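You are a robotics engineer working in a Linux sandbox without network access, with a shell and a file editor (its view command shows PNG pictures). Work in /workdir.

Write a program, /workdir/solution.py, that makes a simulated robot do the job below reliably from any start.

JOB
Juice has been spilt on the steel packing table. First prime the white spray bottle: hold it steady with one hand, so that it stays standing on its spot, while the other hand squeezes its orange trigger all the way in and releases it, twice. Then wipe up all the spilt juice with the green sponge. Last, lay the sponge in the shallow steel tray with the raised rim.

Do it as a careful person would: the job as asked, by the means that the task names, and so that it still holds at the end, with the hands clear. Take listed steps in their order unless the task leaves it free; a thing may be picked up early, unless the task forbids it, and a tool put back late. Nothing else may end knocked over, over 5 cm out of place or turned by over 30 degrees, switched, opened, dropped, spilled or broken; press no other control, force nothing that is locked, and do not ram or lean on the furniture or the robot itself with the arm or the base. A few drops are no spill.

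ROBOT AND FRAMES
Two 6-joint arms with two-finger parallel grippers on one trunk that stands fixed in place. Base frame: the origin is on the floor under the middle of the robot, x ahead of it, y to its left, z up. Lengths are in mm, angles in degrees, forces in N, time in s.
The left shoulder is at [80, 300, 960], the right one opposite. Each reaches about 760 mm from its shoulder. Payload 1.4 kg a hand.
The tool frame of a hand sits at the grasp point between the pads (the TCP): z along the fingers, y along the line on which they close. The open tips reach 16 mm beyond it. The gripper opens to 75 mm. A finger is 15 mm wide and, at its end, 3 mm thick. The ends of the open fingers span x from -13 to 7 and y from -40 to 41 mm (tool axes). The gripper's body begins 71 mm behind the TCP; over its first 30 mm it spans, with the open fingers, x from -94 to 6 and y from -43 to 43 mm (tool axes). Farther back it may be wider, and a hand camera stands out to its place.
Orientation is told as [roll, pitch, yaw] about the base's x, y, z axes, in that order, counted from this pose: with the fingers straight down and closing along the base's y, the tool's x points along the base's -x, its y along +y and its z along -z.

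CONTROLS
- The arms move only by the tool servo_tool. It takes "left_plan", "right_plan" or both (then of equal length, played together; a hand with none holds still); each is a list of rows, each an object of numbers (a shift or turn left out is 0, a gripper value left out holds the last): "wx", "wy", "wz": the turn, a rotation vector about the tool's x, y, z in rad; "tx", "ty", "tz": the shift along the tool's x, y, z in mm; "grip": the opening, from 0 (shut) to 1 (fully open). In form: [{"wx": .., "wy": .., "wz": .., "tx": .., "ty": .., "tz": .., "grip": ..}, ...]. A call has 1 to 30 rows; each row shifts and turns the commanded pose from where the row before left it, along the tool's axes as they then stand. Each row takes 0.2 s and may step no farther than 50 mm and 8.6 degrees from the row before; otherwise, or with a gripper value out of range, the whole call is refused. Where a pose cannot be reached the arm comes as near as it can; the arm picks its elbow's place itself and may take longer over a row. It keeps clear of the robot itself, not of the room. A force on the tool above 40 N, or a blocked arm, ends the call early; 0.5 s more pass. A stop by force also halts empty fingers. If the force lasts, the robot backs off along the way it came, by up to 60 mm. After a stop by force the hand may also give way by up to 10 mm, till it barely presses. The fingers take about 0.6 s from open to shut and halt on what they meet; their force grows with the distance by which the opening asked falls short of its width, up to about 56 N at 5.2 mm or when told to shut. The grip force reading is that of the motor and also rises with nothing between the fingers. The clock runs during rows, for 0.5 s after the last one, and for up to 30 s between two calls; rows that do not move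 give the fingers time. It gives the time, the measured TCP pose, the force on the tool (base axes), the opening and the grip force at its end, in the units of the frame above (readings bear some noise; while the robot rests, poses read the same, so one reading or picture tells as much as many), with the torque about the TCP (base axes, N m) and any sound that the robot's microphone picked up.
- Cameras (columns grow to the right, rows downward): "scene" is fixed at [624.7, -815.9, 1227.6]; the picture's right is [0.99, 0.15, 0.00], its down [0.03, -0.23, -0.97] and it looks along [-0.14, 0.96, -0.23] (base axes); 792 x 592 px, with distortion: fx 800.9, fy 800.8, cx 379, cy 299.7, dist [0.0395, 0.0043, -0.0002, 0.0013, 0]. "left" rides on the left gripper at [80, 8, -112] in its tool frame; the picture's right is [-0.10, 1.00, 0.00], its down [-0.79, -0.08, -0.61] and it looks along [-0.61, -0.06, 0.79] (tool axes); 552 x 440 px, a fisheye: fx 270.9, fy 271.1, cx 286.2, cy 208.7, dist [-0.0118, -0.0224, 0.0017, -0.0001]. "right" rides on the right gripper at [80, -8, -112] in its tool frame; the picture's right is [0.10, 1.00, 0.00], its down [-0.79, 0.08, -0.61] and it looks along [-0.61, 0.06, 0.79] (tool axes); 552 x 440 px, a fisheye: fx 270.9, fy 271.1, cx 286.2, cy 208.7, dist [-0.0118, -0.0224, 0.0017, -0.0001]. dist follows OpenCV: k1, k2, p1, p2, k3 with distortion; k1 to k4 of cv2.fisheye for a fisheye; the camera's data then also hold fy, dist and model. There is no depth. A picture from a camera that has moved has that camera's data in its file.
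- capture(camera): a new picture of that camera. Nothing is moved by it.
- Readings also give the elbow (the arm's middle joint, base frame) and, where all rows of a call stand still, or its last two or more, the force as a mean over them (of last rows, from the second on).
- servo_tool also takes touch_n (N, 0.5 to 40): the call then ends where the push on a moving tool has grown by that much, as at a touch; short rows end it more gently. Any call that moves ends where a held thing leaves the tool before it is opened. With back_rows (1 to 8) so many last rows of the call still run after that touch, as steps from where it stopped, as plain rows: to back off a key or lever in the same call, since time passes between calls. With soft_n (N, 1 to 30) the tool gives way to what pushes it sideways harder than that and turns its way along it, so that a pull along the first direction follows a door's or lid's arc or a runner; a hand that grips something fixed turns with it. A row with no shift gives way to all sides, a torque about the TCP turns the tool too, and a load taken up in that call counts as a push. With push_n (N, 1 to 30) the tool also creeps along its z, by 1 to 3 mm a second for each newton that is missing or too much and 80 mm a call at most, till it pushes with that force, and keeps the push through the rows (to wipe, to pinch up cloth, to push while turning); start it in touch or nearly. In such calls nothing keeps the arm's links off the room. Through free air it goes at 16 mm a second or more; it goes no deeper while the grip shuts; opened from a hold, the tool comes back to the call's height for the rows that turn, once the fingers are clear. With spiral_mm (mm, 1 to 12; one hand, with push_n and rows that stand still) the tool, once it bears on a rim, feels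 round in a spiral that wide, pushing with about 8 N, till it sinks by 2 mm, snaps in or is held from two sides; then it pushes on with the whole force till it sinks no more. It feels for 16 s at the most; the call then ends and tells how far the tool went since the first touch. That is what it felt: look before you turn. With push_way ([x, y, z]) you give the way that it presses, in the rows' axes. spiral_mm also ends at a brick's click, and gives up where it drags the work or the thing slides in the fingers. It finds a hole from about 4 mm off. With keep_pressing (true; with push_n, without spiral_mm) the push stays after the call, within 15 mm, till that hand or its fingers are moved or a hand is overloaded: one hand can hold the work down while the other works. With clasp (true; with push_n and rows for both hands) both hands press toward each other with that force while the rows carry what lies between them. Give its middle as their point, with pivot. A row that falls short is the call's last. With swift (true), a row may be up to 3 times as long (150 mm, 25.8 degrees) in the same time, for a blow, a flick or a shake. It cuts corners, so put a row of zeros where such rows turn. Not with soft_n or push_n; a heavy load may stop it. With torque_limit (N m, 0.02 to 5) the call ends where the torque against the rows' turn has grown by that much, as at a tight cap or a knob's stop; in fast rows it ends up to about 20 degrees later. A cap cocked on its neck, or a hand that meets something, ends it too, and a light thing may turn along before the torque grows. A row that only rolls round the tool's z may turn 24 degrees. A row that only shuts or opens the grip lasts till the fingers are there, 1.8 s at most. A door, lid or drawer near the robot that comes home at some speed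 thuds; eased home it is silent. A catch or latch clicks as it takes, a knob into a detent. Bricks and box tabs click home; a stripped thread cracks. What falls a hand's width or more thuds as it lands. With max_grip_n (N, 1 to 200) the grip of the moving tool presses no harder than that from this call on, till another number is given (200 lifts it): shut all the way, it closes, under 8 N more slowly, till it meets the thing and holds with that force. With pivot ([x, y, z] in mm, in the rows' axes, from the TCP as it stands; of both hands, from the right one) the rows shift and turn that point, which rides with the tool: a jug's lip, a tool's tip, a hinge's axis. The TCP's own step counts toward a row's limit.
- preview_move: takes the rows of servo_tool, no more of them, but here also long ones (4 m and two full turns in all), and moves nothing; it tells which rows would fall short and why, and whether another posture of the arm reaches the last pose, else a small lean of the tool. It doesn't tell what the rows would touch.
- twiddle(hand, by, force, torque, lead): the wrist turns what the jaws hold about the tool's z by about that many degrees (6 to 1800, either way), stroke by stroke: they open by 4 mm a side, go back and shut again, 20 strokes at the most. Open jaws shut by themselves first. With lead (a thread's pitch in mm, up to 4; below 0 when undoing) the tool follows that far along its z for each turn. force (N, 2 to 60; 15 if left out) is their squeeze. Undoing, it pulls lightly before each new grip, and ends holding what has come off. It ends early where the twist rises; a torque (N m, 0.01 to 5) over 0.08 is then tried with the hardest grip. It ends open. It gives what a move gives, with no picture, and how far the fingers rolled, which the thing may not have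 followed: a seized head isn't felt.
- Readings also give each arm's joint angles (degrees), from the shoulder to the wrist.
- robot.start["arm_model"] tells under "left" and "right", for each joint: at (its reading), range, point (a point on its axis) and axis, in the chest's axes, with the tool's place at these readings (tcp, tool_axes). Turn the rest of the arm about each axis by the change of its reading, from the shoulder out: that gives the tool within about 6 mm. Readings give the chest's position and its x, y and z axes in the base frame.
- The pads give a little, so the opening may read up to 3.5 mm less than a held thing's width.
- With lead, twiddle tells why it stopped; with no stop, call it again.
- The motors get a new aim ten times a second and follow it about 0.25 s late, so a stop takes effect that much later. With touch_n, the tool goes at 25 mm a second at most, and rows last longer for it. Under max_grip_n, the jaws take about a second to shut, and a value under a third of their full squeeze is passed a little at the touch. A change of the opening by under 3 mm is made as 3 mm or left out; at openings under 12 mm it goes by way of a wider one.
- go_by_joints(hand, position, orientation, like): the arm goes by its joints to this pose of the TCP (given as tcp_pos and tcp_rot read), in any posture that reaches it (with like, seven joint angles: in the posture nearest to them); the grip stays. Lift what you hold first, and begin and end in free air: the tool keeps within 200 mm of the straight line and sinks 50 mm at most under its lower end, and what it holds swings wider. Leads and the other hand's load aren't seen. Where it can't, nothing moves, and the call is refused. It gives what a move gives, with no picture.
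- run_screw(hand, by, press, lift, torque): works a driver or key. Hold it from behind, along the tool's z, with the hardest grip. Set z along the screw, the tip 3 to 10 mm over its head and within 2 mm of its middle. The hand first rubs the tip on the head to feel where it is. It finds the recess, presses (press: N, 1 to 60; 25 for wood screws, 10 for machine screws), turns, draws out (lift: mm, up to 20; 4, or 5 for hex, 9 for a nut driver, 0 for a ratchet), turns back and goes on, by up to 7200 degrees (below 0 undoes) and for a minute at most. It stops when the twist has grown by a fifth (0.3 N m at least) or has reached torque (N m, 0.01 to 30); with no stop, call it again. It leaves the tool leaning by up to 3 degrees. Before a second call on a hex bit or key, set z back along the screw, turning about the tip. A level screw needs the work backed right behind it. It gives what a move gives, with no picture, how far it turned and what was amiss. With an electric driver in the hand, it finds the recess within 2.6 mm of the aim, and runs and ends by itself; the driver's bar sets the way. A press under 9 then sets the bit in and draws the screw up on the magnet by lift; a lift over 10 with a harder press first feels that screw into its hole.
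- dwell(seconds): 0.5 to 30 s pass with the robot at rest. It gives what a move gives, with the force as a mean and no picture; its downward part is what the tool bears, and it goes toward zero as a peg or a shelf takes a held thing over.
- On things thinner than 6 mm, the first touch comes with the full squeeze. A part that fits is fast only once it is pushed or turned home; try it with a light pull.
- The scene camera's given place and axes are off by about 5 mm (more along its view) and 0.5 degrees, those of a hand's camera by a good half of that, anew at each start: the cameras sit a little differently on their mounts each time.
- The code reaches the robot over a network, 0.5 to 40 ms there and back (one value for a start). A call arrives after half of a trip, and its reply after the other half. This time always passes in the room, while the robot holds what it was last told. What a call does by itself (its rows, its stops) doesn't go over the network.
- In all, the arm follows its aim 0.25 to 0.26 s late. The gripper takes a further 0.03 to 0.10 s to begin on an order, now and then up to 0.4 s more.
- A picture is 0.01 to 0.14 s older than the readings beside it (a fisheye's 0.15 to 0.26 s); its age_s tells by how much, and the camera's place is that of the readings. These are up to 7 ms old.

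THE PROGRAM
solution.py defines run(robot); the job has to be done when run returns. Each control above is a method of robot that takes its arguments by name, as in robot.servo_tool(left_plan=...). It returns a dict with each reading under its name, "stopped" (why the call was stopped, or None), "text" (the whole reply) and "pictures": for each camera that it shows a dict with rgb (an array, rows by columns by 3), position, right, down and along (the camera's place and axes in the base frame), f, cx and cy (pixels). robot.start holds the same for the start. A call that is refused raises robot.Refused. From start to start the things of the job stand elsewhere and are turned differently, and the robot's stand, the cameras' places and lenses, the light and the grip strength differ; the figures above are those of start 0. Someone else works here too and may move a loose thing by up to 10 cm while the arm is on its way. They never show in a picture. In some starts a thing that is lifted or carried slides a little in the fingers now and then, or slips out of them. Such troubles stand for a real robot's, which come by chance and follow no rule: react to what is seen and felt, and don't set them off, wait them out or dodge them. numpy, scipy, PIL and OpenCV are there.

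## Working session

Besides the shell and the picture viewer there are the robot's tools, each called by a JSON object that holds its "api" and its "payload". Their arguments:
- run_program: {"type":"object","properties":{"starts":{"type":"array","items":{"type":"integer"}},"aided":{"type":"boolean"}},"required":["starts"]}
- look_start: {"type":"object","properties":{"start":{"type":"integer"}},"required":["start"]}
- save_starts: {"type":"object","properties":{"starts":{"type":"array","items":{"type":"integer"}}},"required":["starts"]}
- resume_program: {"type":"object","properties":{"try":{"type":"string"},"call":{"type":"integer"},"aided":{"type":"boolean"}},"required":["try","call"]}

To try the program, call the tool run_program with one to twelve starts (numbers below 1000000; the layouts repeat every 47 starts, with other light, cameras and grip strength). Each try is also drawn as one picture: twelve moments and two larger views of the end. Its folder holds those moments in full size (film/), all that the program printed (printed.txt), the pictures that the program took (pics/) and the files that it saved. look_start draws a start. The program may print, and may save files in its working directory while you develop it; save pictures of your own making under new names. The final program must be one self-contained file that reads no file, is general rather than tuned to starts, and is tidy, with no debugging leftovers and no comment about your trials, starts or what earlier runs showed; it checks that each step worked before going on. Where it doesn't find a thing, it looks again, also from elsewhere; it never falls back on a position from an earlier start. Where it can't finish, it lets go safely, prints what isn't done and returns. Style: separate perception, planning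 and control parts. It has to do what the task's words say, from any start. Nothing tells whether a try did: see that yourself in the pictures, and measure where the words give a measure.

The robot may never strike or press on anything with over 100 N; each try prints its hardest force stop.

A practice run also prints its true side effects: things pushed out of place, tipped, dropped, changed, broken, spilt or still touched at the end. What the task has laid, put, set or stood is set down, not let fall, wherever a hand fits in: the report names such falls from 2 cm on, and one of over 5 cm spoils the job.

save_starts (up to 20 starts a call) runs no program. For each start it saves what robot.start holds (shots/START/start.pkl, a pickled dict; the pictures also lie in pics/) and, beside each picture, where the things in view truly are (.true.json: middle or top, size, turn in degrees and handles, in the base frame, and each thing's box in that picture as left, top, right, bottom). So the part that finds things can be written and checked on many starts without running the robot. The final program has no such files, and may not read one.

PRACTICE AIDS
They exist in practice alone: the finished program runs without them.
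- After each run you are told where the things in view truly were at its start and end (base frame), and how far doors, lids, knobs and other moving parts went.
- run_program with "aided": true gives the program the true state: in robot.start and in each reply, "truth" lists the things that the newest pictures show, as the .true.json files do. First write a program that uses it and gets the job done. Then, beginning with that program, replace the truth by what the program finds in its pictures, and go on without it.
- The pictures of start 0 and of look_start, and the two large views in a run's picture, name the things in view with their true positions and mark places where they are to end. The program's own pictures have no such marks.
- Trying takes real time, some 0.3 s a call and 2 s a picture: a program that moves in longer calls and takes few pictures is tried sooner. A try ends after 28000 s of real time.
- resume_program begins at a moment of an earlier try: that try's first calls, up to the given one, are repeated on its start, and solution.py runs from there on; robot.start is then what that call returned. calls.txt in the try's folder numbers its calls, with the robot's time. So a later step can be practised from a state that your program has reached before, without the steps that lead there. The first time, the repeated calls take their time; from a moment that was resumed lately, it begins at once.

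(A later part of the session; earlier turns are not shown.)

```bash
cd /workdir && cat src/g_job.py
```

```text
# Poses for the left and the right hand from which to look, in the order in which they are tried.
TABLE_VIEWS = [(pose(aim(-25, 58), (370, 150, 1120)), pose(aim(10, 58), (370, -190, 1120))),
               (pose(aim(-45, 62), (340, 90, 1120)), pose(aim(30, 64), (330, -230, 1120))),
               (pose(aim(-5, 66), (310, 210, 1110)), pose(aim(-12, 50), (390, -120, 1150)))]
BOTTLE_VIEWS = [(pose(aim(-10, 22), (360, 220, 1150)), pose(aim(40, 22), (340, -100, 1150))),
                (pose(aim(-35, 26), (380, 350, 1170)), pose(aim(20, 26), (330, 0, 1190))),
                (pose(aim(-30, 15), (330, 120, 1130)), pose(aim(45, 15), (380, -230, 1130)))]
PARKED = {hand: pose(aim(0, 58), (330, SIDE[hand] * 340, 1150)) for hand in HANDS}


class Worker:
    """Looks round, and takes hold of things, moves them and lets go of them."""

    def __init__(self, robot):
        self.arms = Arms(robot)
        self.eyes, self.estimate = Eyes(self.arms), self.arms.estimate
        self.random = np.random.default_rng(0)
        self.loads, self.ways_out = {}, {}

    def scene(self):
        return Scene({name: self.estimate.place(name) for name in self.estimate.known},
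                     {hand: self.estimate.offsets(hand).copy() for hand in HANDS}, self.eyes.spill)

    def raise_hands(self):
        for hand in HANDS:
            tool = self.arms.tool(hand)
            if tool[2, 3] < TABLE_Z + 100:
                self.arms.follow(hand, [pose(aim(bearing(-tool[:3, 0]), 85), (*tool[:2, 3], TABLE_Z + 115))])

    def travel(self, hand, tool):
        here = self.arms.tool(hand)
        if max(gap(here, tool)) < 12:
            return
        way = find_way(self.scene(), hand, solve(hand, here)[0], solve(hand, tool)[0],
                       self.arms.balls(OTHER[hand]), self.random)
        if not self.arms.follow(hand, way):
            raise Setback(f"the {hand} hand was stopped on its way")

    def look_from(self, tools):
        for hand, tool in zip(HANDS, tools):
            with suppress(Setback):
                self.travel(hand, tool)
        return [self.eyes.look(hand) for hand in HANDS]

    def survey(self, names, vantages):
        """Looks from one pair of poses after the other until all the named things are found."""
        for tools in vantages:
            views = self.look_from(tools)
            if "sealer" in self.estimate.known:
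                for view in views:
                    self.eyes.track("sealer", view)
            else:
                self.eyes.find("sealer", views)
            names = [name for name in names if not self.eyes.find(name, views)]
            if not names:
                return views
        raise Setback("not found: " + ", ".join(names))

    def confirm(self, hand, name):
        """Makes sure with a hand's camera that a thing still stands where it was seen."""
        expected, view = self.estimate.place(name), self.eyes.look(hand)
        if not (self.eyes.track(name, view) or self.eyes.find(name, [view])):
            raise Setback(f"the {name} is not where it was")
        if max(gap(expected, self.estimate.place(name))) > 12:
            raise Setback(f"the {name} has moved")

    def close_in(self, hand, name, stages):
        """Takes the open hand through poses in a thing's frame, looking at the thing at each."""
        if OTHER[hand] not in self.loads:
            self.travel(OTHER[hand], PARKED[OTHER[hand]])
        self.travel(hand, self.estimate.place(name) @ stages[0])
        self.confirm(hand, name)
        self.ways_out[hand] = self.estimate.place(name) @ stages[0]
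        for stage in stages[1:]:
            self.arms.settle(hand, self.estimate.place(name) @ stage)
            self.confirm(hand, name)
            self.line_up(hand, name, stage)

    def line_up(self, hand, name, stage):
        if not self.arms.settle(hand, self.estimate.place(name) @ stage):
            raise Setback(f"the {hand} hand did not get to the {name}")

    def load_pose(self, load):
        return self.arms.tool(load.hand) @ inverse(load.grasp)

    def check_hold(self, load):
        if self.arms.grip_force(load.hand) < 2.5 or self.arms.opening(load.hand) < load.opening - 12:
            del self.loads[load.hand]
            raise Setback(f"the {load.name} is not in the hand")

    def let_go(self, hand):
        """Lowers what the hand holds until it rests on something, opens the hand and backs away."""
        load = self.loads.pop(hand, None)
        if load:
            self.arms.relax(hand, self.load_pose(load)[2, 3] - TABLE_Z)
            TRUTH("lowered " + load.name, hand)
            self.estimate.move(load.name, self.load_pose(load), 5)
            self.arms.grip(hand, load.opening + 10)
        if self.arms.opening(hand) < FULL_OPENING - 2:
            self.arms.grip(hand, FULL_OPENING)
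        if hand in self.ways_out:
            self.arms.follow(hand, [self.ways_out.pop(hand)], 12)


class Primer:
    """Primes the bottle with both hands."""

    HOLD_FORCE, CARRY_FORCE, SQUEEZE_FORCE = 20, 30, 45

    def __init__(self, worker):
        self.worker, self.arms, self.estimate = worker, worker.arms, worker.estimate
        self.spot, self.squeezes = None, 0

    def close_in(self, hand, grasp):
        self.worker.close_in(hand, "bottle", [grasp.tool @ shift(z=-back) for back in (STANDOFF, 45, 24, 12, 0)])

    def take_hold(self, hand, hold, force):
        self.close_in(hand, hold)
        bottle = self.estimate.place("bottle")
        if self.spot is None:
            self.spot = bottle
        self.arms.grip(hand, hold.width + 12)
        if abs(self.arms.grip(hand, 0, force) - hold.width) > 10:
            raise Setback("the hand has not closed on the bottle")
        LOG("hold", hold.width, self.arms.opening(hand), self.arms.grip_force(hand))
        self.estimate.move("bottle", bottle, 4)
        self.worker.confirm(hand, "bottle")
        grasp = inverse(self.estimate.place("bottle")) @ self.arms.tool(hand)
        self.worker.loads[hand] = Load("bottle", hand, grasp, self.arms.opening(hand))
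        return self.worker.loads[hand]

    def move_bottle(self, goal):
        """Turns the standing bottle to goal or, if that is elsewhere, takes it there barely off the table."""
        worker, arms = self.worker, self.arms
        hand, hold = plan_carry(worker.scene(), goal)
        LOG("carry", hand, DESC(hold.tool), difference(goal, self.estimate.place("bottle"))[[0, 1, 5]] * [1, 1, 57])
        lift = carry_height(self.estimate.place("bottle"), goal)
        load = self.take_hold(hand, hold, self.CARRY_FORCE)
        start = self.estimate.place("bottle")
        goal = goal if lift else pose(goal[:3, :3], start[:3, 3])
        path = find_carry(worker.scene(), load, start, goal, lift)
        for _ in range(10):
            arms.nudge(hand, 13 * UP, 7)
            if worker.load_pose(load)[2, 3] > TABLE_Z + lift - 7:
                break
        for frame in path:
            higher = np.clip(worker.load_pose(load)[2, 3] - frame[2, 3], 0, 5)
            arrived = arms.settle(hand, shift(z=higher) @ frame @ load.grasp)
            self.estimate.move("bottle", worker.load_pose(load), 1.5)
            worker.ways_out[hand] = self.estimate.place("bottle") @ load.grasp @ shift(z=-STANDOFF)
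            TRUTH("carried", hand) if lift else 0
            worker.check_hold(load)
            if not arrived:
                break
        worker.let_go(hand)
        TRUTH("released", hand)

    def squeeze(self, hand, grasp):
        """One squeeze and release. The hand follows the trigger, so that the finger behind the neck stays put."""
        arms, start = self.arms, self.arms.tool(hand)
        backward = -start[:3, 1] * np.sign(grasp.tool[0, 1])

        def step(travel, opening):
            tool = arms.by_wrist(hand, start[:3, 3] + backward * travel / 2)
            arms.servo(hand, [self.estimate.reading(hand, tool)], [opening], max_grip_n=self.SQUEEZE_FORCE)

        for travel in np.linspace(0, TRIGGER_STROKE, 4):
            step(travel, grasp.width - 1 - travel)
        width = arms.grip(hand, 0, self.SQUEEZE_FORCE)
        LOG("squeezed", grasp.width, width, arms.grip_force(hand))
        TRUTH("squeezed", hand)
        for travel in np.linspace(TRIGGER_STROKE, 0, 3)[1:]:
            step(travel, grasp.width - travel)
        arms.grip(hand, FULL_OPENING)
        if not 2 * COLLAR_RADIUS + 4 < width < grasp.width - TRIGGER_STROKE + 3:
            raise Setback("the trigger has not gone all the way in")
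        self.squeezes += 1

    def prepare(self):
        """Finds the bottle and sees to it that both hands can get at it; returns the plan for them."""
        for _ in range(4):
            self.worker.survey(["bottle"], BOTTLE_VIEWS)
            here = self.estimate.place("bottle")
            plan = plan_priming(self.worker.scene(), here if self.spot is None else self.spot, self.worker.random)
            LOG("plan", plan.cost, plan.holder, DESC(plan.hold.tool), "|", DESC(plan.squeeze.tool))
            if np.allclose(plan.stand, here):
                return plan
            self.move_bottle(plan.stand)
        raise Setback("the bottle will not stand where both hands can get at it")

    def prime(self):
        worker = self.worker
        if self.squeezes == 2:
            return
        plan = self.prepare()
        load, hand = self.take_hold(plan.holder, plan.hold, self.HOLD_FORCE), OTHER[plan.holder]
        worker.travel(hand, self.estimate.place("bottle") @ plan.squeeze.tool @ shift(z=-STANDOFF))
        worker.confirm(hand, "bottle")
        grasp = plan_squeeze(worker.scene(), hand, plan.squeeze, self.arms.balls(load.hand))
        LOG("squeeze", DESC(grasp.tool))
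        self.close_in(hand, grasp)
        while self.squeezes < 2:
            worker.check_hold(load)
            worker.line_up(hand, "bottle", grasp.tool)
            self.squeeze(hand, grasp)
            self.estimate.move("bottle", self.estimate.place("bottle"), 2)
            worker.confirm(hand, "bottle")
        worker.let_go(hand)
        worker.travel(hand, PARKED[hand])
        worker.let_go(load.hand)

    def put_back(self):
        """Sees to it that the bottle is left standing as it was found."""
        for _ in range(0 if self.spot is None else 3):
            self.worker.survey(["bottle"], BOTTLE_VIEWS)
            scene = self.worker.scene()
            LOG("astray", *gap(scene.places["bottle"], self.spot))
            if max(gap(scene.places["bottle"], self.spot)) < ON_SPOT:
                return
            self.move_bottle(plan_return(scene, self.spot))
        if self.spot is not None:
            raise Setback("the bottle will not go back on its spot")


class Wiper:
    """Wipes up the spill and puts the sponge away."""

    CARRY_HEIGHT, PRESS = 34.0, 12.0

    def __init__(self, worker):
        self.worker, self.arms, self.estimate = worker, worker.arms, worker.estimate
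        self.wet, self.table = None, None

    def take_sponge(self, use):
        worker = self.worker
        load = plan_sponge_grasp(worker.scene(), use)
        LOG("sponge grasp", load.hand, load.grasp[:3, 2:].T.ravel())
        worker.close_in(load.hand, "sponge", [shift(z=height) @ load.grasp for height in (70, 36, 0)])
        self.arms.grip(load.hand, load.opening)
        LOG("sponge held", self.arms.opening(load.hand), self.arms.grip_force(load.hand))
        worker.loads[load.hand] = load
        worker.check_hold(load)
        return load

    def move_sponge(self, load, start, goal):
        """Lifts the sponge a little, carries it over goal and lowers it there."""
        worker = self.worker
        path = [frame @ load.grasp for frame in find_carry(worker.scene(), load, start, goal, self.CARRY_HEIGHT)]
        self.arms.settle(load.hand, path[0])
        self.arms.follow(load.hand, path[1:], 15)
        worker.ways_out[load.hand] = shift(z=36) @ self.arms.tool(load.hand)
        worker.check_hold(load)
        self.arms.settle(load.hand, shift(z=8) @ goal @ load.grasp)
        worker.check_hold(load)
        self.arms.nudge(load.hand, -10 * UP, 5)

    def wipe_once(self):
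        worker = self.worker
        load = self.take_sponge(partial(plan_strokes, self.wet))
        strokes, rest = plan_strokes(self.wet, worker.scene(), load)[1], plan_rest(worker.scene(), load, self.table)
        self.move_sponge(load, self.estimate.place("sponge"), strokes[0])
        self.arms.nudge(load.hand, -self.PRESS * UP, 6)
        sunk = shift(z=worker.load_pose(load)[2, 3] - TABLE_Z)
        LOG("pressed", sunk[2, 3], self.arms.readings[load.hand + "_ft_force"], len(strokes))
        self.arms.follow(load.hand, [sunk @ frame @ load.grasp for frame in strokes + strokes[::-1]], 10)
        LOG("wiped", worker.load_pose(load)[:3, 3] - strokes[0][:3, 3], self.arms.readings[load.hand + "_ft_force"], self.arms.grip_force(load.hand))
        self.arms.nudge(load.hand, (self.PRESS + 10) * UP)
        worker.check_hold(load)
        self.move_sponge(load, strokes[0], rest)
        worker.let_go(load.hand)

    def inspect(self):
        """Finds sponge and tray anew, and what is left of the juice."""
        eyes = self.worker.eyes
        views = self.worker.survey(["sponge", "tray"], TABLE_VIEWS)
        screens = eyes.screens("spill") + [(part, self.estimate.place("tray")) for part in TRAY]
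        juice, shown = zip(*(juice_near(view, eyes.spill, screens) for view in views))
        self.wet = np.vstack([*juice, eyes.spill[~np.any(shown, 0)]])
        LOG("inspect", [len(j) for j in juice], [round(s.mean(), 2) for s in shown], len(self.wet))
        if self.table is None:
            corners = [apply(frame, part.corners) for part, frame in screens if part.colour != "dark"]
            self.table = ConvexHull(np.vstack(corners + [eyes.spill])[:, :2])

    def sponge_in_tray(self):
        corners = apply(inverse(self.estimate.place("tray")) @ self.estimate.place("sponge"), SPONGE[0].corners)
        return (np.abs(corners[:, :2]) < TRAY_SIZE[:2] / 2 - 10).all()

    def wipe(self):
        self.inspect()
        for _ in range(4):
            if not len(self.wet):
                return
            self.wipe_once()
            self.inspect()
        raise Setback("some juice will not come off")

    def put_away(self):
        worker = self.worker
        self.inspect()
        if not self.sponge_in_tray():
            load = self.take_sponge(plan_laying)
            self.move_sponge(load, self.estimate.place("sponge"), plan_laying(worker.scene(), load)[1])
            worker.let_go(load.hand)
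            self.inspect()
        if not self.sponge_in_tray():
            raise Setback("the sponge does not lie in the tray")


def run(robot):
    worker = Worker(robot)
    primer, wiper = Primer(worker), Wiper(worker)
    steps = [("finding the things", partial(worker.survey, ["sponge", "tray", "spill"], TABLE_VIEWS)),
             ("priming the bottle", primer.prime),
             ("leaving the bottle on its spot", primer.put_back),
             ("wiping up the juice", wiper.wipe),
             ("laying the sponge in the tray", wiper.put_away)]
    worker.raise_hands()
    for index, (title, step) in enumerate(steps):
        for _ in range(6):
            try:
                step()
                break
            except (Setback, robot.Refused) as setback:
                print(f"{title}: {setback}")
                LOG("SETBACK", title, setback)
                for hand in sorted(HANDS, key=worker.loads.__contains__):
                    worker.let_go(hand)
        else:
            print("Not done: " + ", ".join(title for title, _ in steps[index:]))
            return
    print("Done.")
```

```bash
cd /workdir && cat src/e_plan.py
```

```text
# =============================================================================
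# PLANNING
# =============================================================================

PROHIBITIVE, HANDLING = 100.0, 8.0
STANDOFF = 85.0
ON_SPOT = 20.0
LANE_WIDTH = 45.0
SPONGE_GRIP = 33.0
VIA_LOW, VIA_HIGH = np.radians([-40, -25, 30, -75, 15, -100]), np.radians([60, 90, 150, 78, 165, 100])


class Setback(Exception):
    """A step cannot go on as things stand."""


class Field:
    """The distance from some parts, tabulated."""

    MARGIN = 80.0

    def __init__(self, parts, step):
        corners = np.vstack([part.corners for part in parts])
        self.low, self.step = corners.min(0) - self.MARGIN, step
        inside = np.zeros(((corners.max(0) + self.MARGIN - self.low) / step).astype(int), bool)
        for part in parts:
            first, last = ((limit - self.low) // step for limit in (part.corners.min(0), part.corners.max(0)))
            cells = lattice(*map(np.arange, first, last + 2))
            for face in part.faces:
                cells = cells[(self.low + cells * step) @ face[:3] + face[3] < 0.4 * step]
            inside[tuple(cells.astype(int).T)] = True
        self.table = np.float32(ndimage.distance_transform_edt(~inside) * step)

    def __call__(self, frame, points):
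        cells = (apply(inverse(frame), points) - self.low) / self.step
        near = ((cells > 0) & (cells < np.array(self.table.shape) - 1)).all(-1)
        distance = np.full(near.shape, self.MARGIN)
        distance[near] = ndimage.map_coordinates(self.table, cells[near].T, order=1)
        return distance


@lru_cache(maxsize=None)
def field(name):
    return Field(*{"bottle": (BOTTLE, 2.0), "head": (BOTTLE[3:5], 2.0), "trigger": (TRIGGER, 2.0),
                   "sponge": (SPONGE, 3.0), "sealer": (SEALER + SEALER_LINK, 3.0), "tray": (TRAY, 4.0)}[name])


def shortfall(value, least, ample):
    """A cost that grows from 0 at an ample value to 3 at the least, and is prohibitive below that."""
    lack = np.maximum(ample - value, 0) / (ample - least)
    return np.where(lack <= 1, 3 * lack ** 2, PROHIBITIVE + 10 * lack)


def ball_gap(first, second):
    """The least distance between two sets of balls, each a pair of centres (..., n, 3) and radii."""
    (a, radii_a), (b, radii_b) = first, second
    a, b = (np.broadcast_to(c, np.broadcast_shapes(a.shape[:-2], b.shape[:-2], (1,)) + c.shape[-2:]) for c in (a, b))
    return np.array([(cdist(*pair) - radii_a[:, None] - radii_b).min() for pair in zip(a, b)])


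def clear_of(name, balls, which=slice(None)):
    """How far some of the balls, given in a thing's frame, stay from it."""
    return (field(name)(pose(), balls[0][..., which, :]) - balls[1][which]).min(-1)


Load = namedtuple("Load", "name hand grasp opening")


class Scene:
    """The things on the table, the spill and the arms' joint offsets, as the planners take them."""

    def __init__(self, places, offsets, spill):
        self.places, self.offsets, self.spill = places, offsets, spill

    def without(self, name):
        return Scene({key: frame for key, frame in self.places.items() if key != name}, self.offsets, self.spill)

    def reach(self, hand, tools):
        """Joints for the poses, and a cost of their nearness to the arm's limits."""
        joints, spare, room = solve(hand, tools, self.offsets[hand])
        return joints, shortfall(spare, 4, 20) + shortfall(room, 2, 12)

    def clearance(self, balls, above_table=slice(None)):
        """How far sets of balls stay from the things, and some of them from the table."""
        centres, radii = balls
        distance = np.full(centres.shape[:-1], Field.MARGIN)
        distance[..., above_table] = centres[..., above_table, 2] - TABLE_Z
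        for name, frame in self.places.items():
            distance = np.minimum(distance, field(name)(frame, centres))
        return (distance - radii).min(-1)

    def arm_cost(self, hand, tools, opening):
        joints, cost = self.reach(hand, tools)
        return cost + shortfall(self.clearance(arm_balls(hand, joints, opening), BEHIND_FINGERS), 8, 25)

    def thing_cost(self, name, frames):
        return shortfall(self.without(name).clearance((apply(frames, SKIN[name]), 0), slice(0)), 5, 18)

    def load_cost(self, load, frames):
        """The cost of holding a load at each of the frames."""
        return (self.without(load.name).arm_cost(load.hand, frames @ load.grasp, load.opening)
                + self.thing_cost(load.name, frames))

    def from_spill(self, frames):
        return cdist(frames[:, :2, 3], self.spill[::5, :2]).min(1, initial=math.inf)


# ----- grasps on the bottle, in its frame -----

Grasps = namedtuple("Grasps", "tool width cost")


def some(grasps, which):
    return Grasps(*(values[which] for values in grasps))


def entry_cost(tools):
    """A cost of how near the open hand comes to the bottle on its way in."""
    sweep = [hand_balls(tools @ shift(z=-back), FULL_OPENING) for back in (0, 10, 25)]
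    return (shortfall(clear_of("bottle", sweep[0], BEHIND_FINGERS), 7, 16)
            + shortfall(np.min([clear_of("bottle", balls, FINGERS) for balls in sweep], 0), 3, 7))


def overlap(tools, points):
    """How far the fingers' faces reach over the best covered of the points."""
    x, _, z = np.moveaxis((points - tools[:, None, :3, 3]) @ tools[:, :3, :3], -1, 0)
    return np.min([5 - x, FINGER_TIP - z, 0.69 * x - 0.72 * z + 12.3, 0.83 * x - 0.56 * z + 15], 0).max(1)


@lru_cache(maxsize=None)
def squeeze_grasps():
    """Pinches across trigger and neck, each attitude at the height and depth that suit it best."""
    side, skew, dip, roll = lattice((-1, 1), range(-21, 22, 7), range(-24, 25, 8), (0, 6, 12)).T
    axes = aim(90 * side + skew, dip, -side * roll)
    across = axes[:, :, 1] * np.sign(axes[:, :1, 1])
    front = across @ TRIGGER_KNEE + 7 * np.abs(across[:, 1])
    back = np.minimum(207 * across[:, 2] - COLLAR_RADIUS, 192 * across[:, 2] - NECK_RADIUS)
    tools, costs = [], []
    for height, depth in lattice(range(194, 211, 2), range(-8, 5, 3)):
        middle = np.array([15.0, 0.0, height])
        tool = pose(axes, middle + across * ((front + back) / 2 - across @ middle)[:, None]) @ shift(z=depth)
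        squeezed = hand_balls(shift(*-TRIGGER_STROKE / 2 * across.T) @ tool, front - back - TRIGGER_STROKE)
        headroom = [clear_of("head", balls, FINGERS) for balls in (hand_balls(tool, FULL_OPENING), squeezed)]
        tools.append(tool)
        costs.append(entry_cost(tool) + shortfall(np.min(headroom, 0), 3, 9)
                     + shortfall(overlap(tool, lattice((42,), (0,), range(210, 225, 2))), 1, 8)
                     + shortfall(overlap(tool, lattice((-15,), (0,), range(188, 223, 2))), 4, 9))
    best = np.argmin(costs, 0), np.arange(len(axes))
    cost = np.array(costs)[best] + (skew / 11) ** 2 + (dip / 30) ** 2 + (roll / 18) ** 2
    return some(Grasps(np.array(tools)[best], front - back, cost), cost < PROHIBITIVE)


@lru_cache(maxsize=None)
def hold_grasps():
    """Grasps on the body, shoulder, neck or head; at a depth of 1 the bottle's axis is between the pads."""
    heights, depths = (60, 90, 105, 120, 135, 150, 165, 183, HEAD_HEIGHT), (0.15, 0.3, 0.5, 0.75, 1.0)
    azimuth, dip, level, depth = lattice(range(-180, 180, 10), range(-24, 61, 12), range(len(heights)), depths).T
    height = np.take(heights, level.astype(int))
    on_head = height == HEAD_HEIGHT
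    sections = np.array([HEAD_SECTION if z == HEAD_HEIGHT else bottle_section(z - 6, len(HEAD_SECTION)) for z in heights])
    rim = sections[level.astype(int)] @ (1, 1j, 0) * np.exp(-1j * np.radians(azimuth))[:, None]
    nearest = rim.real.min(1)
    tips = 14 + (1 - depth) * nearest
    rows, slip, contacts = np.arange(len(rim)), 0, []
    for side in (-1, 1):
        index = np.where(rim.real < tips[:, None] - 3, side * rim.imag, -np.inf).argmax(1)
        contacts.append((rim[rows, index], np.roll(rim, -1, 1)[rows, index] - rim[rows, index - 1]))
    (first, _), (second, _) = contacts
    skew = np.degrees(np.abs(np.angle((second - first) / 1j)))
    for contact, tangent in contacts:
        slant = np.degrees(np.abs(np.arcsin(np.cos(np.angle(tangent / (second - first))))))
        slip = np.maximum(slip, slant * (contact.real > tips - 8) * ~on_head)
    skew = np.where(on_head, 1.4 * np.abs(wrap(azimuth, 180)), skew)
    middle = (tips + 0.5j * (first + second).imag) * np.exp(1j * np.radians(azimuth))
    tool = pose(aim(azimuth, dip), stacked(middle.real, middle.imag, height - dip / 8)) @ shift(z=-FINGER_TIP)
    width = np.where(on_head, np.ptp(HEAD_SECTION[:, 1]), (second - first).imag)
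    shut = hand_balls(tool, width)
    spare = np.minimum(clear_of("trigger", shut, FINGERS), np.where(on_head, math.inf, clear_of("head", shut, FINGERS)))
    cost = (3 * shortfall(-skew, -29, 0) + shortfall(-slip, -22, -4) + shortfall(tips - nearest, 10, 30) + on_head
            + (dip / 60) ** 2 + entry_cost(tool) + shortfall(spare, 4, 9))
    return some(Grasps(tool, width, cost), cost < PROHIBITIVE)


def approach_cost(scene, hand, bottle, grasps, limit=PROHIBITIVE):
    """The cost of bringing the open hand to each of the grasps on a bottle that stands so; those that
    are over the limit for their reach alone are not looked into."""
    tools = bottle @ grasps.tool
    cost = scene.reach(hand, tools)[1]
    near = grasps.cost + cost < limit
    if near.any():
        cost[near] = np.max([scene.without("bottle").arm_cost(hand, tools[near] @ shift(z=-back), FULL_OPENING)
                             for back in (0, 30, STANDOFF)], 0)
    return grasps.cost + cost


def crowding_cost(holder_balls, hand, tools):
    """A cost of how near a hand comes to the holding arm on its way in to each of the poses."""
    postures = [solve(hand, tools @ shift(z=-back))[0] for back in (0, 30, 70)]
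    gaps = [ball_gap(holder_balls, arm_balls(hand, joints, FULL_OPENING)) for joints in postures]
    return 1.5 * shortfall(np.min(gaps, 0), 10, 26)


Priming = namedtuple("Priming", "cost stand holder hold squeeze", defaults=[None] * 4)


def plan_roles(scene, stand, limit, random):
    """The best hold for one hand and squeeze for the other with the bottle at stand, if under limit."""
    best, firm = Priming(limit), some(hold_grasps(), hold_grasps().cost < 3)
    for holder, squeezer in OTHER.items():
        roles = ((holder, firm), (squeezer, squeeze_grasps()))
        bounds = [approach_cost(scene, hand, stand, pool, 0).min() for hand, pool in roles]
        if sum(bounds) >= best.cost:
            continue
        pairs = np.add.outer(*(approach_cost(scene, hand, stand, pool, best.cost - bound)
                               for (hand, pool), bound in zip(roles, bounds[::-1])))
        cheap = np.argwhere(pairs < best.cost)
        if len(cheap):
            holds, squeezes = cheap[np.argsort(pairs[tuple(cheap.T)] + 2 * np.log(random.random(len(cheap))))[:600]].T
            hold, squeeze = some(firm, holds), some(squeeze_grasps(), squeezes)
            balls = arm_balls(holder, solve(holder, stand @ hold.tool)[0], hold.width)
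            cost = pairs[holds, squeezes] + crowding_cost(balls, squeezer, stand @ squeeze.tool)
            if cost.min() < best.cost:
                best = Priming(cost.min(), stand, holder, some(hold, cost.argmin()), some(squeeze, cost.argmin()))
    return best


def departure_cost(spot, stands):
    """A cost of the bottle's being turned on its spot, and a much higher one of its being off it."""
    turned, _, _, away = np.moveaxis(np.linalg.norm(stands - spot, axis=-2), -1, 0)
    return 2 * turned + np.interp(away, (0, 10, 45, 55, 300), (0, 1, 14, 24, 40))


def other_stands(scene, spot, x, y, yaws):
    """Poses of the bottle round its spot and where it now stands, with their costs, the cheapest first."""
    here = scene.places["bottle"]
    places = np.vstack([here[:3, 3], spot[:3, 3] + lattice(x, y, (0,))])
    stands = pose((spot @ upright(0, 0, 0, yaws))[:, None, :3, :3], places).reshape(-1, 4, 4)
    cost = (departure_cost(spot, stands) + [carry_height(here, stand) / 5 for stand in stands]
            + scene.thing_cost("bottle", stands) + shortfall(scene.from_spill(stands), 45, 60))
    return [(cost[index], stands[index]) for index in np.argsort(cost) if cost[index] < PROHIBITIVE]


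def plan_priming(scene, spot, random):
    """How to prime the bottle as it stands. Only if the two hands cannot both get at it well is it
    turned on its spot first, and only if that will not do either is it brought within their reach."""
    here = scene.places["bottle"]
    best = plan_roles(scene, here, 25, random)
    least = best.cost + departure_cost(spot, here) - HANDLING if best.holder else PROHIBITIVE
    nearer = -np.r_[0:50:8, 60:220:20]
    for cost, stand in other_stands(scene, spot, nearer, np.sign(spot[1, 3]) * nearer, range(-90, 91, 15)):
        if cost + 2 >= least:
            break
        plan = plan_roles(scene, stand, min(least - cost, 12), random)
        with suppress(Setback):
            if plan.holder and plan_carry(scene, stand):
                best, least = plan, plan.cost + cost
    if not best.holder:
        raise Setback("no way was found for both hands to get at the bottle")
    return best


def plan_squeeze(scene, hand, planned, holder_balls):
    """A squeeze near the planned one that suits where the bottle and the holding hand turn out to be."""
    bottle, pool = scene.places["bottle"], squeeze_grasps()
    cost = (approach_cost(scene, hand, bottle, pool) + crowding_cost(holder_balls, hand, bottle @ pool.tool)
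            + np.linalg.norm((pool.tool - planned.tool)[:, :3, :3], axis=(1, 2)))
    if cost.min() >= PROHIBITIVE:
        raise Setback("the second hand cannot get at the trigger")
    return some(pool, cost.argmin())


def carry_height(start, goal):
    return 17.0 if gap(start, goal)[0] > 4 else 0.0


def plan_carry(scene, goal):
    """A hand and a grasp above the bottle's weight with which it can be taken to goal."""
    start = scene.places["bottle"]
    pool = some(hold_grasps(), hold_grasps().tool[:, 2, 3] > 100)
    costs = np.array([sum(approach_cost(scene, hand, end, pool) for end in (start, goal)) for hand in HANDS])
    costs += np.linalg.norm(pool.tool[:, :2, 3], axis=1) / 3
    while costs.min() < PROHIBITIVE:
        which, index = np.unravel_index(costs.argmin(), costs.shape)
        with suppress(Setback):
            find_carry(scene, Load("bottle", HANDS[which], *some(pool, index)[:2]), start, goal, carry_height(start, goal))
            return HANDS[which], some(pool, index)
        costs[which, pool.tool[:, :3, 2] @ pool.tool[index, :3, 2] > 0.92] = PROHIBITIVE
    raise Setback("no hand can take the bottle there")


def plan_return(scene, spot):
    """A pose on the bottle's spot that it can be taken to."""
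    for _, stand in other_stands(scene, spot, (-8, 0, 8), (-8, 0, 8), (-8, 0, 8)):
        with suppress(Setback):
            if max(gap(stand, spot)) < ON_SPOT - 4 and plan_carry(scene, stand):
                return stand
    raise Setback("no hand can take the bottle back")


# ----- the sponge -----

def put_cost(scene, load, frames):
    """The cost of lowering a load to each of the frames and letting go, or of taking it from there."""
    opened = load._replace(opening=FULL_OPENING)
    return np.max([scene.load_cost(opened, shift(z=height) @ frames) for height in (0, 35, 70)], 0)


def headings(hand, point):
    """Yaws of the sponge that a hand may manage at a point."""
    return bearing(point[:2] - (TURRET_X, SIDE[hand] * TURRET_Y)) + np.arange(-60, 61, 12)


def plan_strokes(wet, scene, load):
    """Poses of the sponge that take it sideways over the wet points, lane by lane, and their cost."""
    choices = []
    for yaw, aside in lattice(headings(load.hand, wet.mean(0)), (-20, 0, 20)):
        frame = upright(*wet.mean(0), yaw)
        along, across, _ = apply(inverse(frame), wet).T
        borders = np.linspace(along.min() - 8, along.max() + 8, math.ceil((np.ptp(along) + 16) / LANE_WIDTH) + 1)
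        stops = np.linspace(across.min() - 14, across.max() + 14, 11)
        path, costs, missed = [], [0], np.ones(len(wet), bool)
        for index, lane in enumerate((borders[1:] + borders[:-1]) / 2 + aside):
            frames = frame @ shift(lane, stops)
            cost = scene.load_cost(load, frames)
            runs = ndimage.label(cost < PROHIBITIVE)[0]
            if runs.any():
                run = runs == np.bincount(runs)[1:].argmax() + 1
                path += list(frames[run][::(-1) ** index])
                costs += list(cost[run])
                missed &= (np.abs(along - lane) > 32) | (np.abs(across[:, None] - stops[run]).min(1) > 15)
        choices.append((np.mean(costs) + abs(aside) / 10 + 40 * missed.mean() + PROHIBITIVE * missed.all(), path))
    return min(choices, key=lambda choice: choice[0])


def plan_laying(scene, load):
    """The pose for the sponge in the tray, and its cost."""
    tray = scene.places["tray"]
    x, y, yaw = lattice(np.arange(-30, 31, 10), np.arange(-20, 21, 10), headings(load.hand, tray[:3, 3])).T
    frames = tray @ upright(x, y, TRAY_FLOOR, yaw - bearing(tray[:3, 0]))
    cost = put_cost(scene, load, frames) + (x ** 2 + y ** 2) / 15 ** 2
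    return cost.min(), frames[cost.argmin()]


def sponge_grasp(end, dip, back):
    """A grasp across the sponge, with the fingertips well above the table."""
    axes = aim(0, dip)
    return upright(0, 0, 0, end) @ pose(axes, (-back, 0, 8 - (axes @ (5, 0, FINGER_TIP))[2]))


def plan_rest(scene, load, table):
    """A pose for the sponge on the table's known part (a hull), off the spill and handy for the tray."""
    middle = scene.spill.mean(0)
    x, y, yaw = lattice(*[middle[axis] + np.arange(-160, 161, 20) for axis in (0, 1)], headings(load.hand, middle)).T
    frames = upright(x, y, TABLE_Z, yaw)
    inside = -(stacked(x, y, 1) @ table.equations.T).max(1)
    cost = shortfall(inside, 20, 40) + shortfall(scene.from_spill(frames), 65, 80) + scene.from_spill(frames) / 30
    frames, cost = frames[cost < PROHIBITIVE], cost[cost < PROHIBITIVE]
    cost += put_cost(scene, load, frames)
    frames, cost = frames[cost < PROHIBITIVE], cost[cost < PROHIBITIVE]
    onward = np.full(len(frames), 40.0)
    for next_load in (Load("sponge", hand, sponge_grasp(0, 45, 3), SPONGE_GRIP) for hand in HANDS):
        onward = np.minimum(onward, plan_laying(scene, next_load)[0] + put_cost(scene, next_load, frames))
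    cost += onward
    if cost.min(initial=PROHIBITIVE) >= PROHIBITIVE:
        raise Setback("there is no room to put the sponge aside")
    return frames[cost.argmin()]


def plan_sponge_grasp(scene, use):
    """The hand and grasp that serve best for taking the sponge and for a use (a planner)."""
    choices = []
    for hand in HANDS:
        for end, dip, back in lattice((0, 180), (41, 45, 50, 57, 65), (3, 13, 23)):
            load = Load("sponge", hand, sponge_grasp(end, dip, back), SPONGE_GRIP)
            cost = put_cost(scene, load, scene.places["sponge"]) + (back / 12) ** 2 + ((dip - 60) / 15) ** 2
            if cost < PROHIBITIVE:
                choices.append((cost + use(scene, load)[0], load))
    cost, load = min(choices, key=lambda choice: choice[0], default=(PROHIBITIVE, None))
    if cost >= PROHIBITIVE:
        raise Setback("no hand can take the sponge to where it is needed")
    return load


# ----- ways through free air -----

def find_way(scene, hand, start, goal, other_arm, random):
    """Tool poses that lead from the joints start to the joints goal, clear of all."""
    def margin(joints):
        balls = arm_balls(hand, joints, FULL_OPENING)
        return np.minimum(scene.clearance(balls), ball_gap(balls, other_arm))

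    def leg(first, second):
        return np.linspace(first, second, 2 + int(np.abs(second - first).max() / math.radians(2.5)))[1:]

    def passable(joints):
        away = cdist(forward(hand, joints)[0][:, :3, 3], forward(hand, ends)[0][:, :3, 3])
        return (margin(joints) > np.minimum(28, (at_ends - 3 + 0.08 * away).min(1))).all()

    ends = np.array([start, goal])
    at_ends = margin(ends)
    for attempt in range(400 if at_ends[1] > 4 else 0):
        detour = random.normal(0, 1, (2, 6)) * math.radians(1.5 * math.sqrt(attempt))
        stops = np.linspace(start, goal, 4)[1:3] + detour * 0.5 + detour[::-1] * 0.5 * (attempt % 2)
        stops = [start, *np.clip(stops, np.minimum(VIA_LOW, ends.min(0)), np.maximum(VIA_HIGH, ends.max(0))), goal]
        joints = np.vstack([leg(*pair) for pair in zip(stops, stops[1:])])
        if passable(joints[::5]) and passable(joints):
            return list(forward(hand, joints)[0])
    raise Setback(f"the {hand} hand has no clear way")


def find_carry(scene, load, start, goal, height):
    """Poses of a load that lead from start to goal at a height above the table, clear of all."""
    ends = np.array([(*end[:2, 3], bearing(start[:3, 0]) + bearing((inverse(start) @ end)[:3, 0])) for end in (start, goal)])
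    line = np.linspace(*ends, 2 + int(np.linalg.norm(ends[1] - ends[0]) / 12))
    around = lattice(*map(np.arange, ends.min(0) - (75, 75, 45), ends.max(0) + (80, 80, 50), [15] * 3))
    for stations in (line, np.vstack([line, around])):
        frames = upright(*stations.T[:2], TABLE_Z + height, stations[:, 2])
        cost = scene.reach(load.hand, frames @ load.grasp)[1]
        cost[cost < PROHIBITIVE] = scene.load_cost(load, frames[cost < PROHIBITIVE])
        cost[[0, len(line) - 1]] = np.minimum(cost[[0, len(line) - 1]], 6)
        if cost.max() < cost[[0, len(line) - 1]].max() + 1 and stations is line:
            return list(frames)
    free = np.flatnonzero(cost < PROHIBITIVE)
    first, second = free[cKDTree(stations[free]).query_pairs(27, output_type="ndarray").T]
    effort = (1 + np.linalg.norm(stations[first] - stations[second], axis=1)) * (1 + cost[first] + cost[second])
    total, before = dijkstra(csr_matrix((effort, (first, second)), (len(cost),) * 2), False, 0, True)
    way = [len(line) - 1]
    if np.isinf(total[way[0]]):
        raise Setback(f"there is no clear way for the {load.name}")
    while way[0]:
        way.insert(0, before[way[0]])
    return list(frames[way])
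```

```bash
cd /workdir && cat src/a_geometry.py src/b_shapes.py
```

```text
import math
from collections import namedtuple
from contextlib import suppress
from functools import lru_cache, partial

import cv2
import numpy as np
from scipy import ndimage
from scipy.sparse import csr_matrix
from scipy.sparse.csgraph import dijkstra
from scipy.spatial import ConvexHull, cKDTree
from scipy.spatial.distance import cdist
from scipy.spatial.transform import Rotation

# =============================================================================
# GEOMETRY: poses and the arms' kinematics (mm; poses are 4 x 4 matrices)
# =============================================================================

UP = np.array([0.0, 0.0, 1.0])
HANDS = ("left", "right")
SIDE = {"left": 1.0, "right": -1.0}
OTHER = {"left": "right", "right": "left"}
FINGERS_DOWN = np.diag([-1.0, 1.0, -1.0])
FULL_OPENING, FINGER_TIP = 75.0, 16.0

TURRET_X, TURRET_Y, SHOULDER_Z, SHOULDER_OUT = 60.0, 300.0, 960.0, 20.0
UPPER_ARM, FOREARM, WRIST_LINK = 264.0, math.hypot(245.0, 60.0), 74.0
FOREARM_CRANK = math.atan2(60.0, 245.0)
WRIST_IN_TOOL = np.array([-44.0, 0.0, -166.5])
JOINT_LOW = np.radians([-148.0, -88.0, 2.0, -88.0, 2.0, -118.0])
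JOINT_HIGH = np.radians([173.0, 118.0, 175.0, 88.0, 178.0, 118.0])


def pose(rotation=np.eye(3), position=(0.0, 0.0, 0.0)):
    result = np.zeros(np.broadcast_shapes(np.shape(rotation)[:-2], np.shape(position)[:-1]) + (4, 4))
    result[..., :3, :3], result[..., :3, 3], result[..., 3, 3] = rotation, position, 1.0
    return result


def stacked(*values):
    return np.stack(np.broadcast_arrays(*values), -1).astype(float)


def lattice(*axes):
    return np.stack(np.meshgrid(*axes), -1).reshape(-1, len(axes)).astype(float)


def shift(x=0.0, y=0.0, z=0.0):
    return pose(position=stacked(x, y, z))


def inverse(frame):
    return pose(frame[:3, :3].T, -frame[:3, :3].T @ frame[:3, 3])


def apply(frame, points):
    """The points moved by a pose, or by each of several poses."""
    position = frame[:3, 3] if frame.ndim == 2 else frame[..., None, :3, 3]
    return np.asarray(points, float) @ np.swapaxes(frame[..., :3, :3], -1, -2) + position


def turn(vector):
    return Rotation.from_rotvec(vector).as_matrix()


def turn_vector(rotation):
    return Rotation.from_matrix(rotation).as_rotvec()


def unit(vector):
    vector = np.asarray(vector, float)
    return vector / np.maximum(np.linalg.norm(vector, axis=-1, keepdims=True), 1e-9)


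def wrap(degrees, period=360.0):
    return (degrees + period / 2) % period - period / 2


def upright(x, y, z, yaw):
    """The pose of a thing that stands at x, y, z with its x axis at the bearing yaw."""
    return pose(turn(stacked(0, 0, np.radians(yaw))), stacked(x, y, z))


def bearing(vector):
    return math.degrees(math.atan2(vector[1], vector[0]))


def aim(azimuth, dip, roll=0.0):
    """Tool axes with the fingers toward azimuth, dip degrees below level, the camera beneath."""
    return Rotation.from_euler("ZYZ", stacked(azimuth, 90 + dip, roll), degrees=True).as_matrix()


def gap(first, second):
    """How far two poses are apart, in mm and in degrees."""
    cosine = (np.trace(first[:3, :3].T @ second[:3, :3]) - 1) / 2
    return np.linalg.norm(first[:3, 3] - second[:3, 3]), math.degrees(math.acos(np.clip(cosine, -1, 1)))


def difference(first, second):
    """The shift and the turn (base axes, about its origin) that take the second pose to the first."""
    return np.r_[first[:3, 3] - second[:3, 3], turn_vector(first[:3, :3] @ second[:3, :3].T)]


def nudged(frame, change):
    return pose(turn(change[3:]) @ frame[:3, :3], frame[:3, 3] + change[:3])


def between(first, second, share):
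    return nudged(first, share * difference(second, first))


def slope(function, point):
    value = function(point)
    return np.column_stack([(function(point + step) - value) / 1e-5 for step in 1e-5 * np.eye(len(point))])


def forward(hand, joints):
    """Tool poses and the points shoulder, elbow, wrist bend and wrist motor for joints (..., 6)."""
    side = SIDE[hand]
    q = np.moveaxis(np.asarray(joints, float), -1, 0)[..., None]
    azimuth = -side * q[0]
    out = np.concatenate([np.cos(azimuth), np.sin(azimuth), 0 * azimuth], -1)
    across = np.concatenate([-np.sin(azimuth), np.cos(azimuth), 0 * azimuth], -1)

    def leaning(angle):
        return np.sin(angle) * out + np.cos(angle) * UP

    shoulder = np.array([TURRET_X, side * TURRET_Y, SHOULDER_Z]) + SHOULDER_OUT * out
    elbow = shoulder + UPPER_ARM * leaning(q[1])
    bend = elbow + FOREARM * leaning(q[1] + q[2] - FOREARM_CRANK)
    link, back = leaning(q[1] + q[2] + q[3]), leaning(q[1] + q[2] + q[3] - math.pi / 2)
    wrist = bend + WRIST_LINK * link
    swing, roll = side * (q[4] - math.pi / 2), -side * q[5]
    z = np.cos(swing) * link + np.sin(swing) * across
    level_y = np.cos(swing) * across - np.sin(swing) * link
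    x = -np.cos(roll) * back + np.sin(roll) * level_y
    y = np.cos(roll) * level_y + np.sin(roll) * back
    tool = np.zeros(wrist.shape[:-1] + (4, 4))
    tool[..., :3, :3] = np.stack([x, y, z], -1)
    tool[..., :3, 3] = wrist - tool[..., :3, :3] @ WRIST_IN_TOOL
    tool[..., 3, 3] = 1.0
    return tool, np.stack([shoulder, elbow, bend, wrist + 62.0 * back], -2)


def solve(hand, tool, offsets=0.0):
    """Elbow-up joints for tool poses (..., 4, 4), the reach to spare (mm) and the least distance
    to a joint's limit (degrees), if the joints stand offsets beyond their readings."""
    side = SIDE[hand]
    x, z = tool[..., :3, 0], tool[..., :3, 2]
    wrist = tool[..., :3, 3] + tool[..., :3, :3] @ WRIST_IN_TOOL - [TURRET_X, side * TURRET_Y, SHOULDER_Z]
    azimuth = np.arctan2(wrist[..., 1], wrist[..., 0])
    cos, sin = np.cos(azimuth), np.sin(azimuth)
    pitch = (np.arctan2(z[..., 0] * cos + z[..., 1] * sin, z[..., 2]) + 1.0) % (2 * math.pi) - 1.0
    swing = np.arcsin(np.clip(z[..., 1] * cos - z[..., 0] * sin, -1, 1))
    x_out, x_across = x[..., 0] * cos + x[..., 1] * sin, x[..., 1] * cos - x[..., 0] * sin
    x_link = x_out * np.sin(pitch) + x[..., 2] * np.cos(pitch)
    roll = np.arctan2(x_across * np.cos(swing) - x_link * np.sin(swing),
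                      x_out * np.cos(pitch) - x[..., 2] * np.sin(pitch))
    out = np.hypot(wrist[..., 0], wrist[..., 1]) - SHOULDER_OUT - WRIST_LINK * np.sin(pitch)
    high = wrist[..., 2] - WRIST_LINK * np.cos(pitch)
    span = np.hypot(out, high)
    fold = np.arccos(np.clip((span ** 2 - UPPER_ARM ** 2 - FOREARM ** 2) / (2 * UPPER_ARM * FOREARM), -1, 1))
    lift = np.arctan2(out, high) - np.arctan2(FOREARM * np.sin(fold), UPPER_ARM + FOREARM * np.cos(fold))
    elbow = fold + FOREARM_CRANK
    joints = np.stack([-side * azimuth, lift, elbow, pitch - lift - elbow,
                       math.pi / 2 + side * swing, -side * roll], -1)
    room = np.degrees(np.minimum(joints - offsets - JOINT_LOW, JOINT_HIGH - joints + offsets).min(-1))
    return joints, UPPER_ARM + FOREARM - span, room


# =============================================================================
# SHAPES: the things and the hand, each in its own frame
# =============================================================================

TABLE_Z = 900.0
WORK_X, WORK_Y = (260.0, 960.0), (-520.0, 420.0)

# The bottle's x axis points along its nozzle. Rows: height, half width, half thickness.
BOTTLE_PROFILE = np.array([(0, 45, 21.5), (6, 53.7, 29.8), (92, 53.6, 29.6), (101, 52.3, 28.9), (110, 49.8, 27.4),
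                           (120, 44.8, 24.8), (134, 37.4, 20.7), (158, 24.6, 20.7), (168, 19.4, 18.7),
                           (180, 13.8, 13.8)], float)
NECK_RADIUS, COLLAR_RADIUS = 13.8, 16.7
HEAD_HEIGHT = 255
TRIGGER_KNEE, TRIGGER_STROKE = np.array([47.7, 0.0, 219.0]), 12.0
SPONGE_SIZE = np.array([89.0, 59.0, 32.0])
TRAY_SIZE, TRAY_FLOOR = np.array([212.0, 162.0, 22.0]), 4.0


class Part:
    """A convex piece of one colour."""

    def __init__(self, colour, corners):
        hull = ConvexHull(np.asarray(corners, float))
        self.colour = colour
        self.corners = hull.points[hull.vertices]
        self.faces = np.unique(hull.equations.round(5), axis=0)

    def moved(self, frame):
        return Part(self.colour, apply(frame, self.corners))

    def entry(self, origin, rays):
        """Where rays from origin enter the piece, in ray lengths; infinite if they miss it."""
        rate = rays @ self.faces[:, :3].T
        length = -(self.faces[:, :3] @ origin + self.faces[:, 3]) / np.where(np.abs(rate) < 1e-9, 1e-9, rate)
        near = np.where(rate <= -1e-9, length, -np.inf).max(1)
        far = np.where(rate > -1e-9, length, np.inf).min(1)
        return np.where((near < far) & (far > 0), near, np.inf)


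def oval(z, half_x, half_y, squareness=2.0, count=32):
    angle = np.linspace(0, 2 * math.pi, count, endpoint=False)
    cos, sin = np.cos(angle), np.sin(angle)
    radius = (np.abs(cos) ** squareness + np.abs(sin) ** squareness) ** (-1 / squareness)
    return np.column_stack([half_x * radius * cos, half_y * radius * sin, np.full(count, float(z))])


def bottle_section(z, count=32):
    half_x, half_y = (np.interp(z, BOTTLE_PROFILE[:, 0], BOTTLE_PROFILE[:, i]) for i in (1, 2))
    return oval(z, half_x, half_y, np.interp(z, (140, 172), (2.47, 2.0)), count)


def drum(colour, radius, low, high):
    return Part(colour, np.vstack([oval(z, radius, radius) for z in (low, high)]))


def slab(colour, side_view, half_width):
    return Part(colour, [(x, y, z) for x, z in side_view for y in (-half_width, half_width)])


def block(colour, low, high):
    return Part(colour, [(x, y, z) for x in (low[0], high[0]) for y in (low[1], high[1]) for z in (low[2], high[2])])


def rounded(part, radius):
    """The part grown by radius, with its edges bevelled."""
    return Part(part.colour, (part.corners[:, None] + radius * np.vstack([np.eye(3), -np.eye(3)])).reshape(-1, 3))


BOTTLE_FIXED = [
    Part("white", np.vstack([bottle_section(z) for z in BOTTLE_PROFILE[:7, 0]])),
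    Part("white", np.vstack([bottle_section(z) for z in BOTTLE_PROFILE[6:, 0]])),
    drum("white", NECK_RADIUS, 170, 207),
    rounded(slab("white", [(-19.3, 238.4), (43, 251.3), (40.6, 266.7), (-22.4, 262.8), (-27.7, 260.2)], 9.4), 3),
    rounded(slab("white", [(-19.3, 238.4), (-27.7, 260.2), (-37.5, 232.2), (-36.3, 228.2)], 9.4), 3),
    drum("orange", COLLAR_RADIUS, 207, 224.7),
    drum("orange", 10.9, 224.7, 236),
    rounded(block("orange", (44, -6.6, 251.8), (56.8, 6.6, 265)), 1.5),
]
TRIGGER = [rounded(slab("orange", [(34.1, 243.2), (39.5, 243), (46.2, 218.9), (40.4, 219.6)], 5.7), 1.5),
           rounded(slab("orange", [(46.2, 218.9), (40.4, 219.6), (42.6, 201), (39.8, 200.8)], 5.7), 1.5)]
BOTTLE = BOTTLE_FIXED + TRIGGER
WHITE_PARTS, ORANGE_PARTS = slice(0, 5), slice(5, None)
HEAD_SECTION = oval(HEAD_HEIGHT, 38, 12.4, 12, 96) + (7, 0, 0)

SPONGE = [rounded(block("green", (-41.4, -26.8, 4.5), (41.4, 26.8, 29.2)), 3)]

# Points on the surfaces of the things that are carried.
SKIN = {"bottle": np.vstack([bottle_section(z, 12) for z in (5, 30, 60, 95, 120, 145, 165, 180, 195)]
                            + [oval(z, COLLAR_RADIUS, COLLAR_RADIUS, count=12) for z in (207, 224)]
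                            + [lattice((-40, -20, 0, 20, 45), (-12, 12), (235, 268))]
                            + [lattice((46,), (-7, 7), (199, 210, 222)), lattice((-38,), (-12, 12), (225,))]),
        "sponge": lattice(np.linspace(-0.5, 0.5, 7), np.linspace(-0.5, 0.5, 5), (0, 1)) * SPONGE_SIZE}


def rim_line(half_x, half_y, radius, z):
    """Points on the four corners and four sides of a rounded rectangle (8, n, 3) and their outward directions."""
    centres = np.array([(1, 1, 0), (-1, 1, 0), (-1, -1, 0), (1, -1, 0)]) * (half_x - radius, half_y - radius, 0) + z * UP
    share = np.linspace(0, 1, 24)[:, None]
    cores, angles = [], []
    for index, (centre, following) in enumerate(zip(centres, np.roll(centres, -1, 0))):
        cores += [centre + 0 * share, centre + share * (following - centre)]
        angles += [(index + share) * math.pi / 2, (index + 1 + 0 * share) * math.pi / 2]
    outward = np.concatenate([np.cos(angles), np.sin(angles), 0 * np.array(angles)], -1)
    return np.array(cores) + radius * outward, outward


TRAY = [block("light", side * np.array(corner), TRAY_SIZE * (side / 2, side / 2, 1))
        for corner in ((91, -81, 0), (-106, 66, 0)) for side in (-1, 1)]
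TRAY_RIM, TRAY_RIM_OUTWARD = rim_line(TRAY_SIZE[0] / 2 - 5, TRAY_SIZE[1] / 2 - 5, 24.0, TRAY_SIZE[2])

# The bag sealer beside the bottle; its x axis runs from the hinge to the raised handle.
SEALER = [
    block("blue", (-221, -56, 0), (105, 12, 31)),
    block("blue", (-221, -56, 31), (-151, -9, 74.5)),
    block("blue", (-221, -12, 31), (-204, 12, 74.5)),
    slab("blue", [(-174, 31), (104, 143.5), (95, 162), (-181, 52)], 11.3),
    rounded(slab("dark", [(113, 179), (185, 209), (180, 220), (107, 188.5)], 4.6), 6),
]

SEALER_LINK = [slab("blue", [(95, 162), (104, 143.5), (122, 180), (108, 192)], 8)]

# The open fingers in the tool frame, from three cross sections each.
FINGER_SECTIONS = [[(5, 38, 17), (5, 40.3, 17), (-3.3, 37.7, 13.8)],
                   [(6.4, 37.7, -12), (6.4, 44, -12), (-18.6, 37.7, -0.8)],
                   [(8.5, 37.7, -54), (8.5, 58.8, -54), (-36.2, 37.7, -27.1)]]
OPEN_FINGERS = [Part("dark", np.array(first + second) * (1, side, 1))
                for side in (-1, 1) for first, second in zip(FINGER_SECTIONS, FINGER_SECTIONS[1:])]


def finger_balls():
    """Balls (x, y, z, radius) that fill both shut fingers, in the tool frame."""
    balls = []
    for side in (-1, 1):
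        for z, edge, fin in [(14, 5, -6), (6, 6, -13), (-5, 7, -21), (-18, 9, -30), (-32, 11, -41),
                             (-45, 12, -58), (-59, 13, -92)]:
            radius = max(2.5, 1.5 + 0.155 * (16 - z))
            count = max(2, math.ceil((edge - fin - 2 * radius) / max(1.5 * radius, 7)) + 1)
            balls += [(x, side * radius, z, radius) for x in np.linspace(edge - radius, fin + radius, count)]
    return balls


HAND_BALLS = np.array(finger_balls()
                      + [(x, y, -78, 12) for x in np.linspace(-84, -4, 5) for y in np.linspace(-33, 33, 4)]
                      + [(2, y, -62, 9) for y in np.linspace(-33, 33, 7)]
                      + [(-44, 0, z, 31) for z in (-105, -130, -155, -175)] + [(-82, 0, -98, 18)]
                      + [(x, 0, -122, 8) for x in (0, 20, 40, 60)] + [(88, 0, -121, 21)], float)
FINGERS = slice(0, len(finger_balls()))
BEHIND_FINGERS = slice(FINGERS.stop, None)


def hand_balls(tool, opening):
    """Centres (..., n, 3) and radii (n) of balls that fill fingers, palm and camera."""
    centres = apply(tool, HAND_BALLS[:, :3])
    half = np.asarray(opening, float)[..., None, None] / 2 * np.sign(HAND_BALLS[FINGERS, 1:2])
    centres[..., FINGERS, :] += half * tool[..., None, :3, 1]
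    return centres, HAND_BALLS[:, 3]


def arm_balls(hand, joints, opening):
    """The hand's balls, and those of the wrist and the forearm."""
    tool, points = forward(hand, joints)
    centres, radii = hand_balls(tool, opening)
    elbow, bend, motor = points[..., 1:2, :], points[..., 2:3, :], points[..., 3:4, :]
    forearm = bend + (elbow - bend) * np.linspace(0, 1, 6)[:, None]
    return np.concatenate([centres, motor, forearm], -2), np.r_[radii, 42, 40, 36, 36, 36, 36, 45]
```

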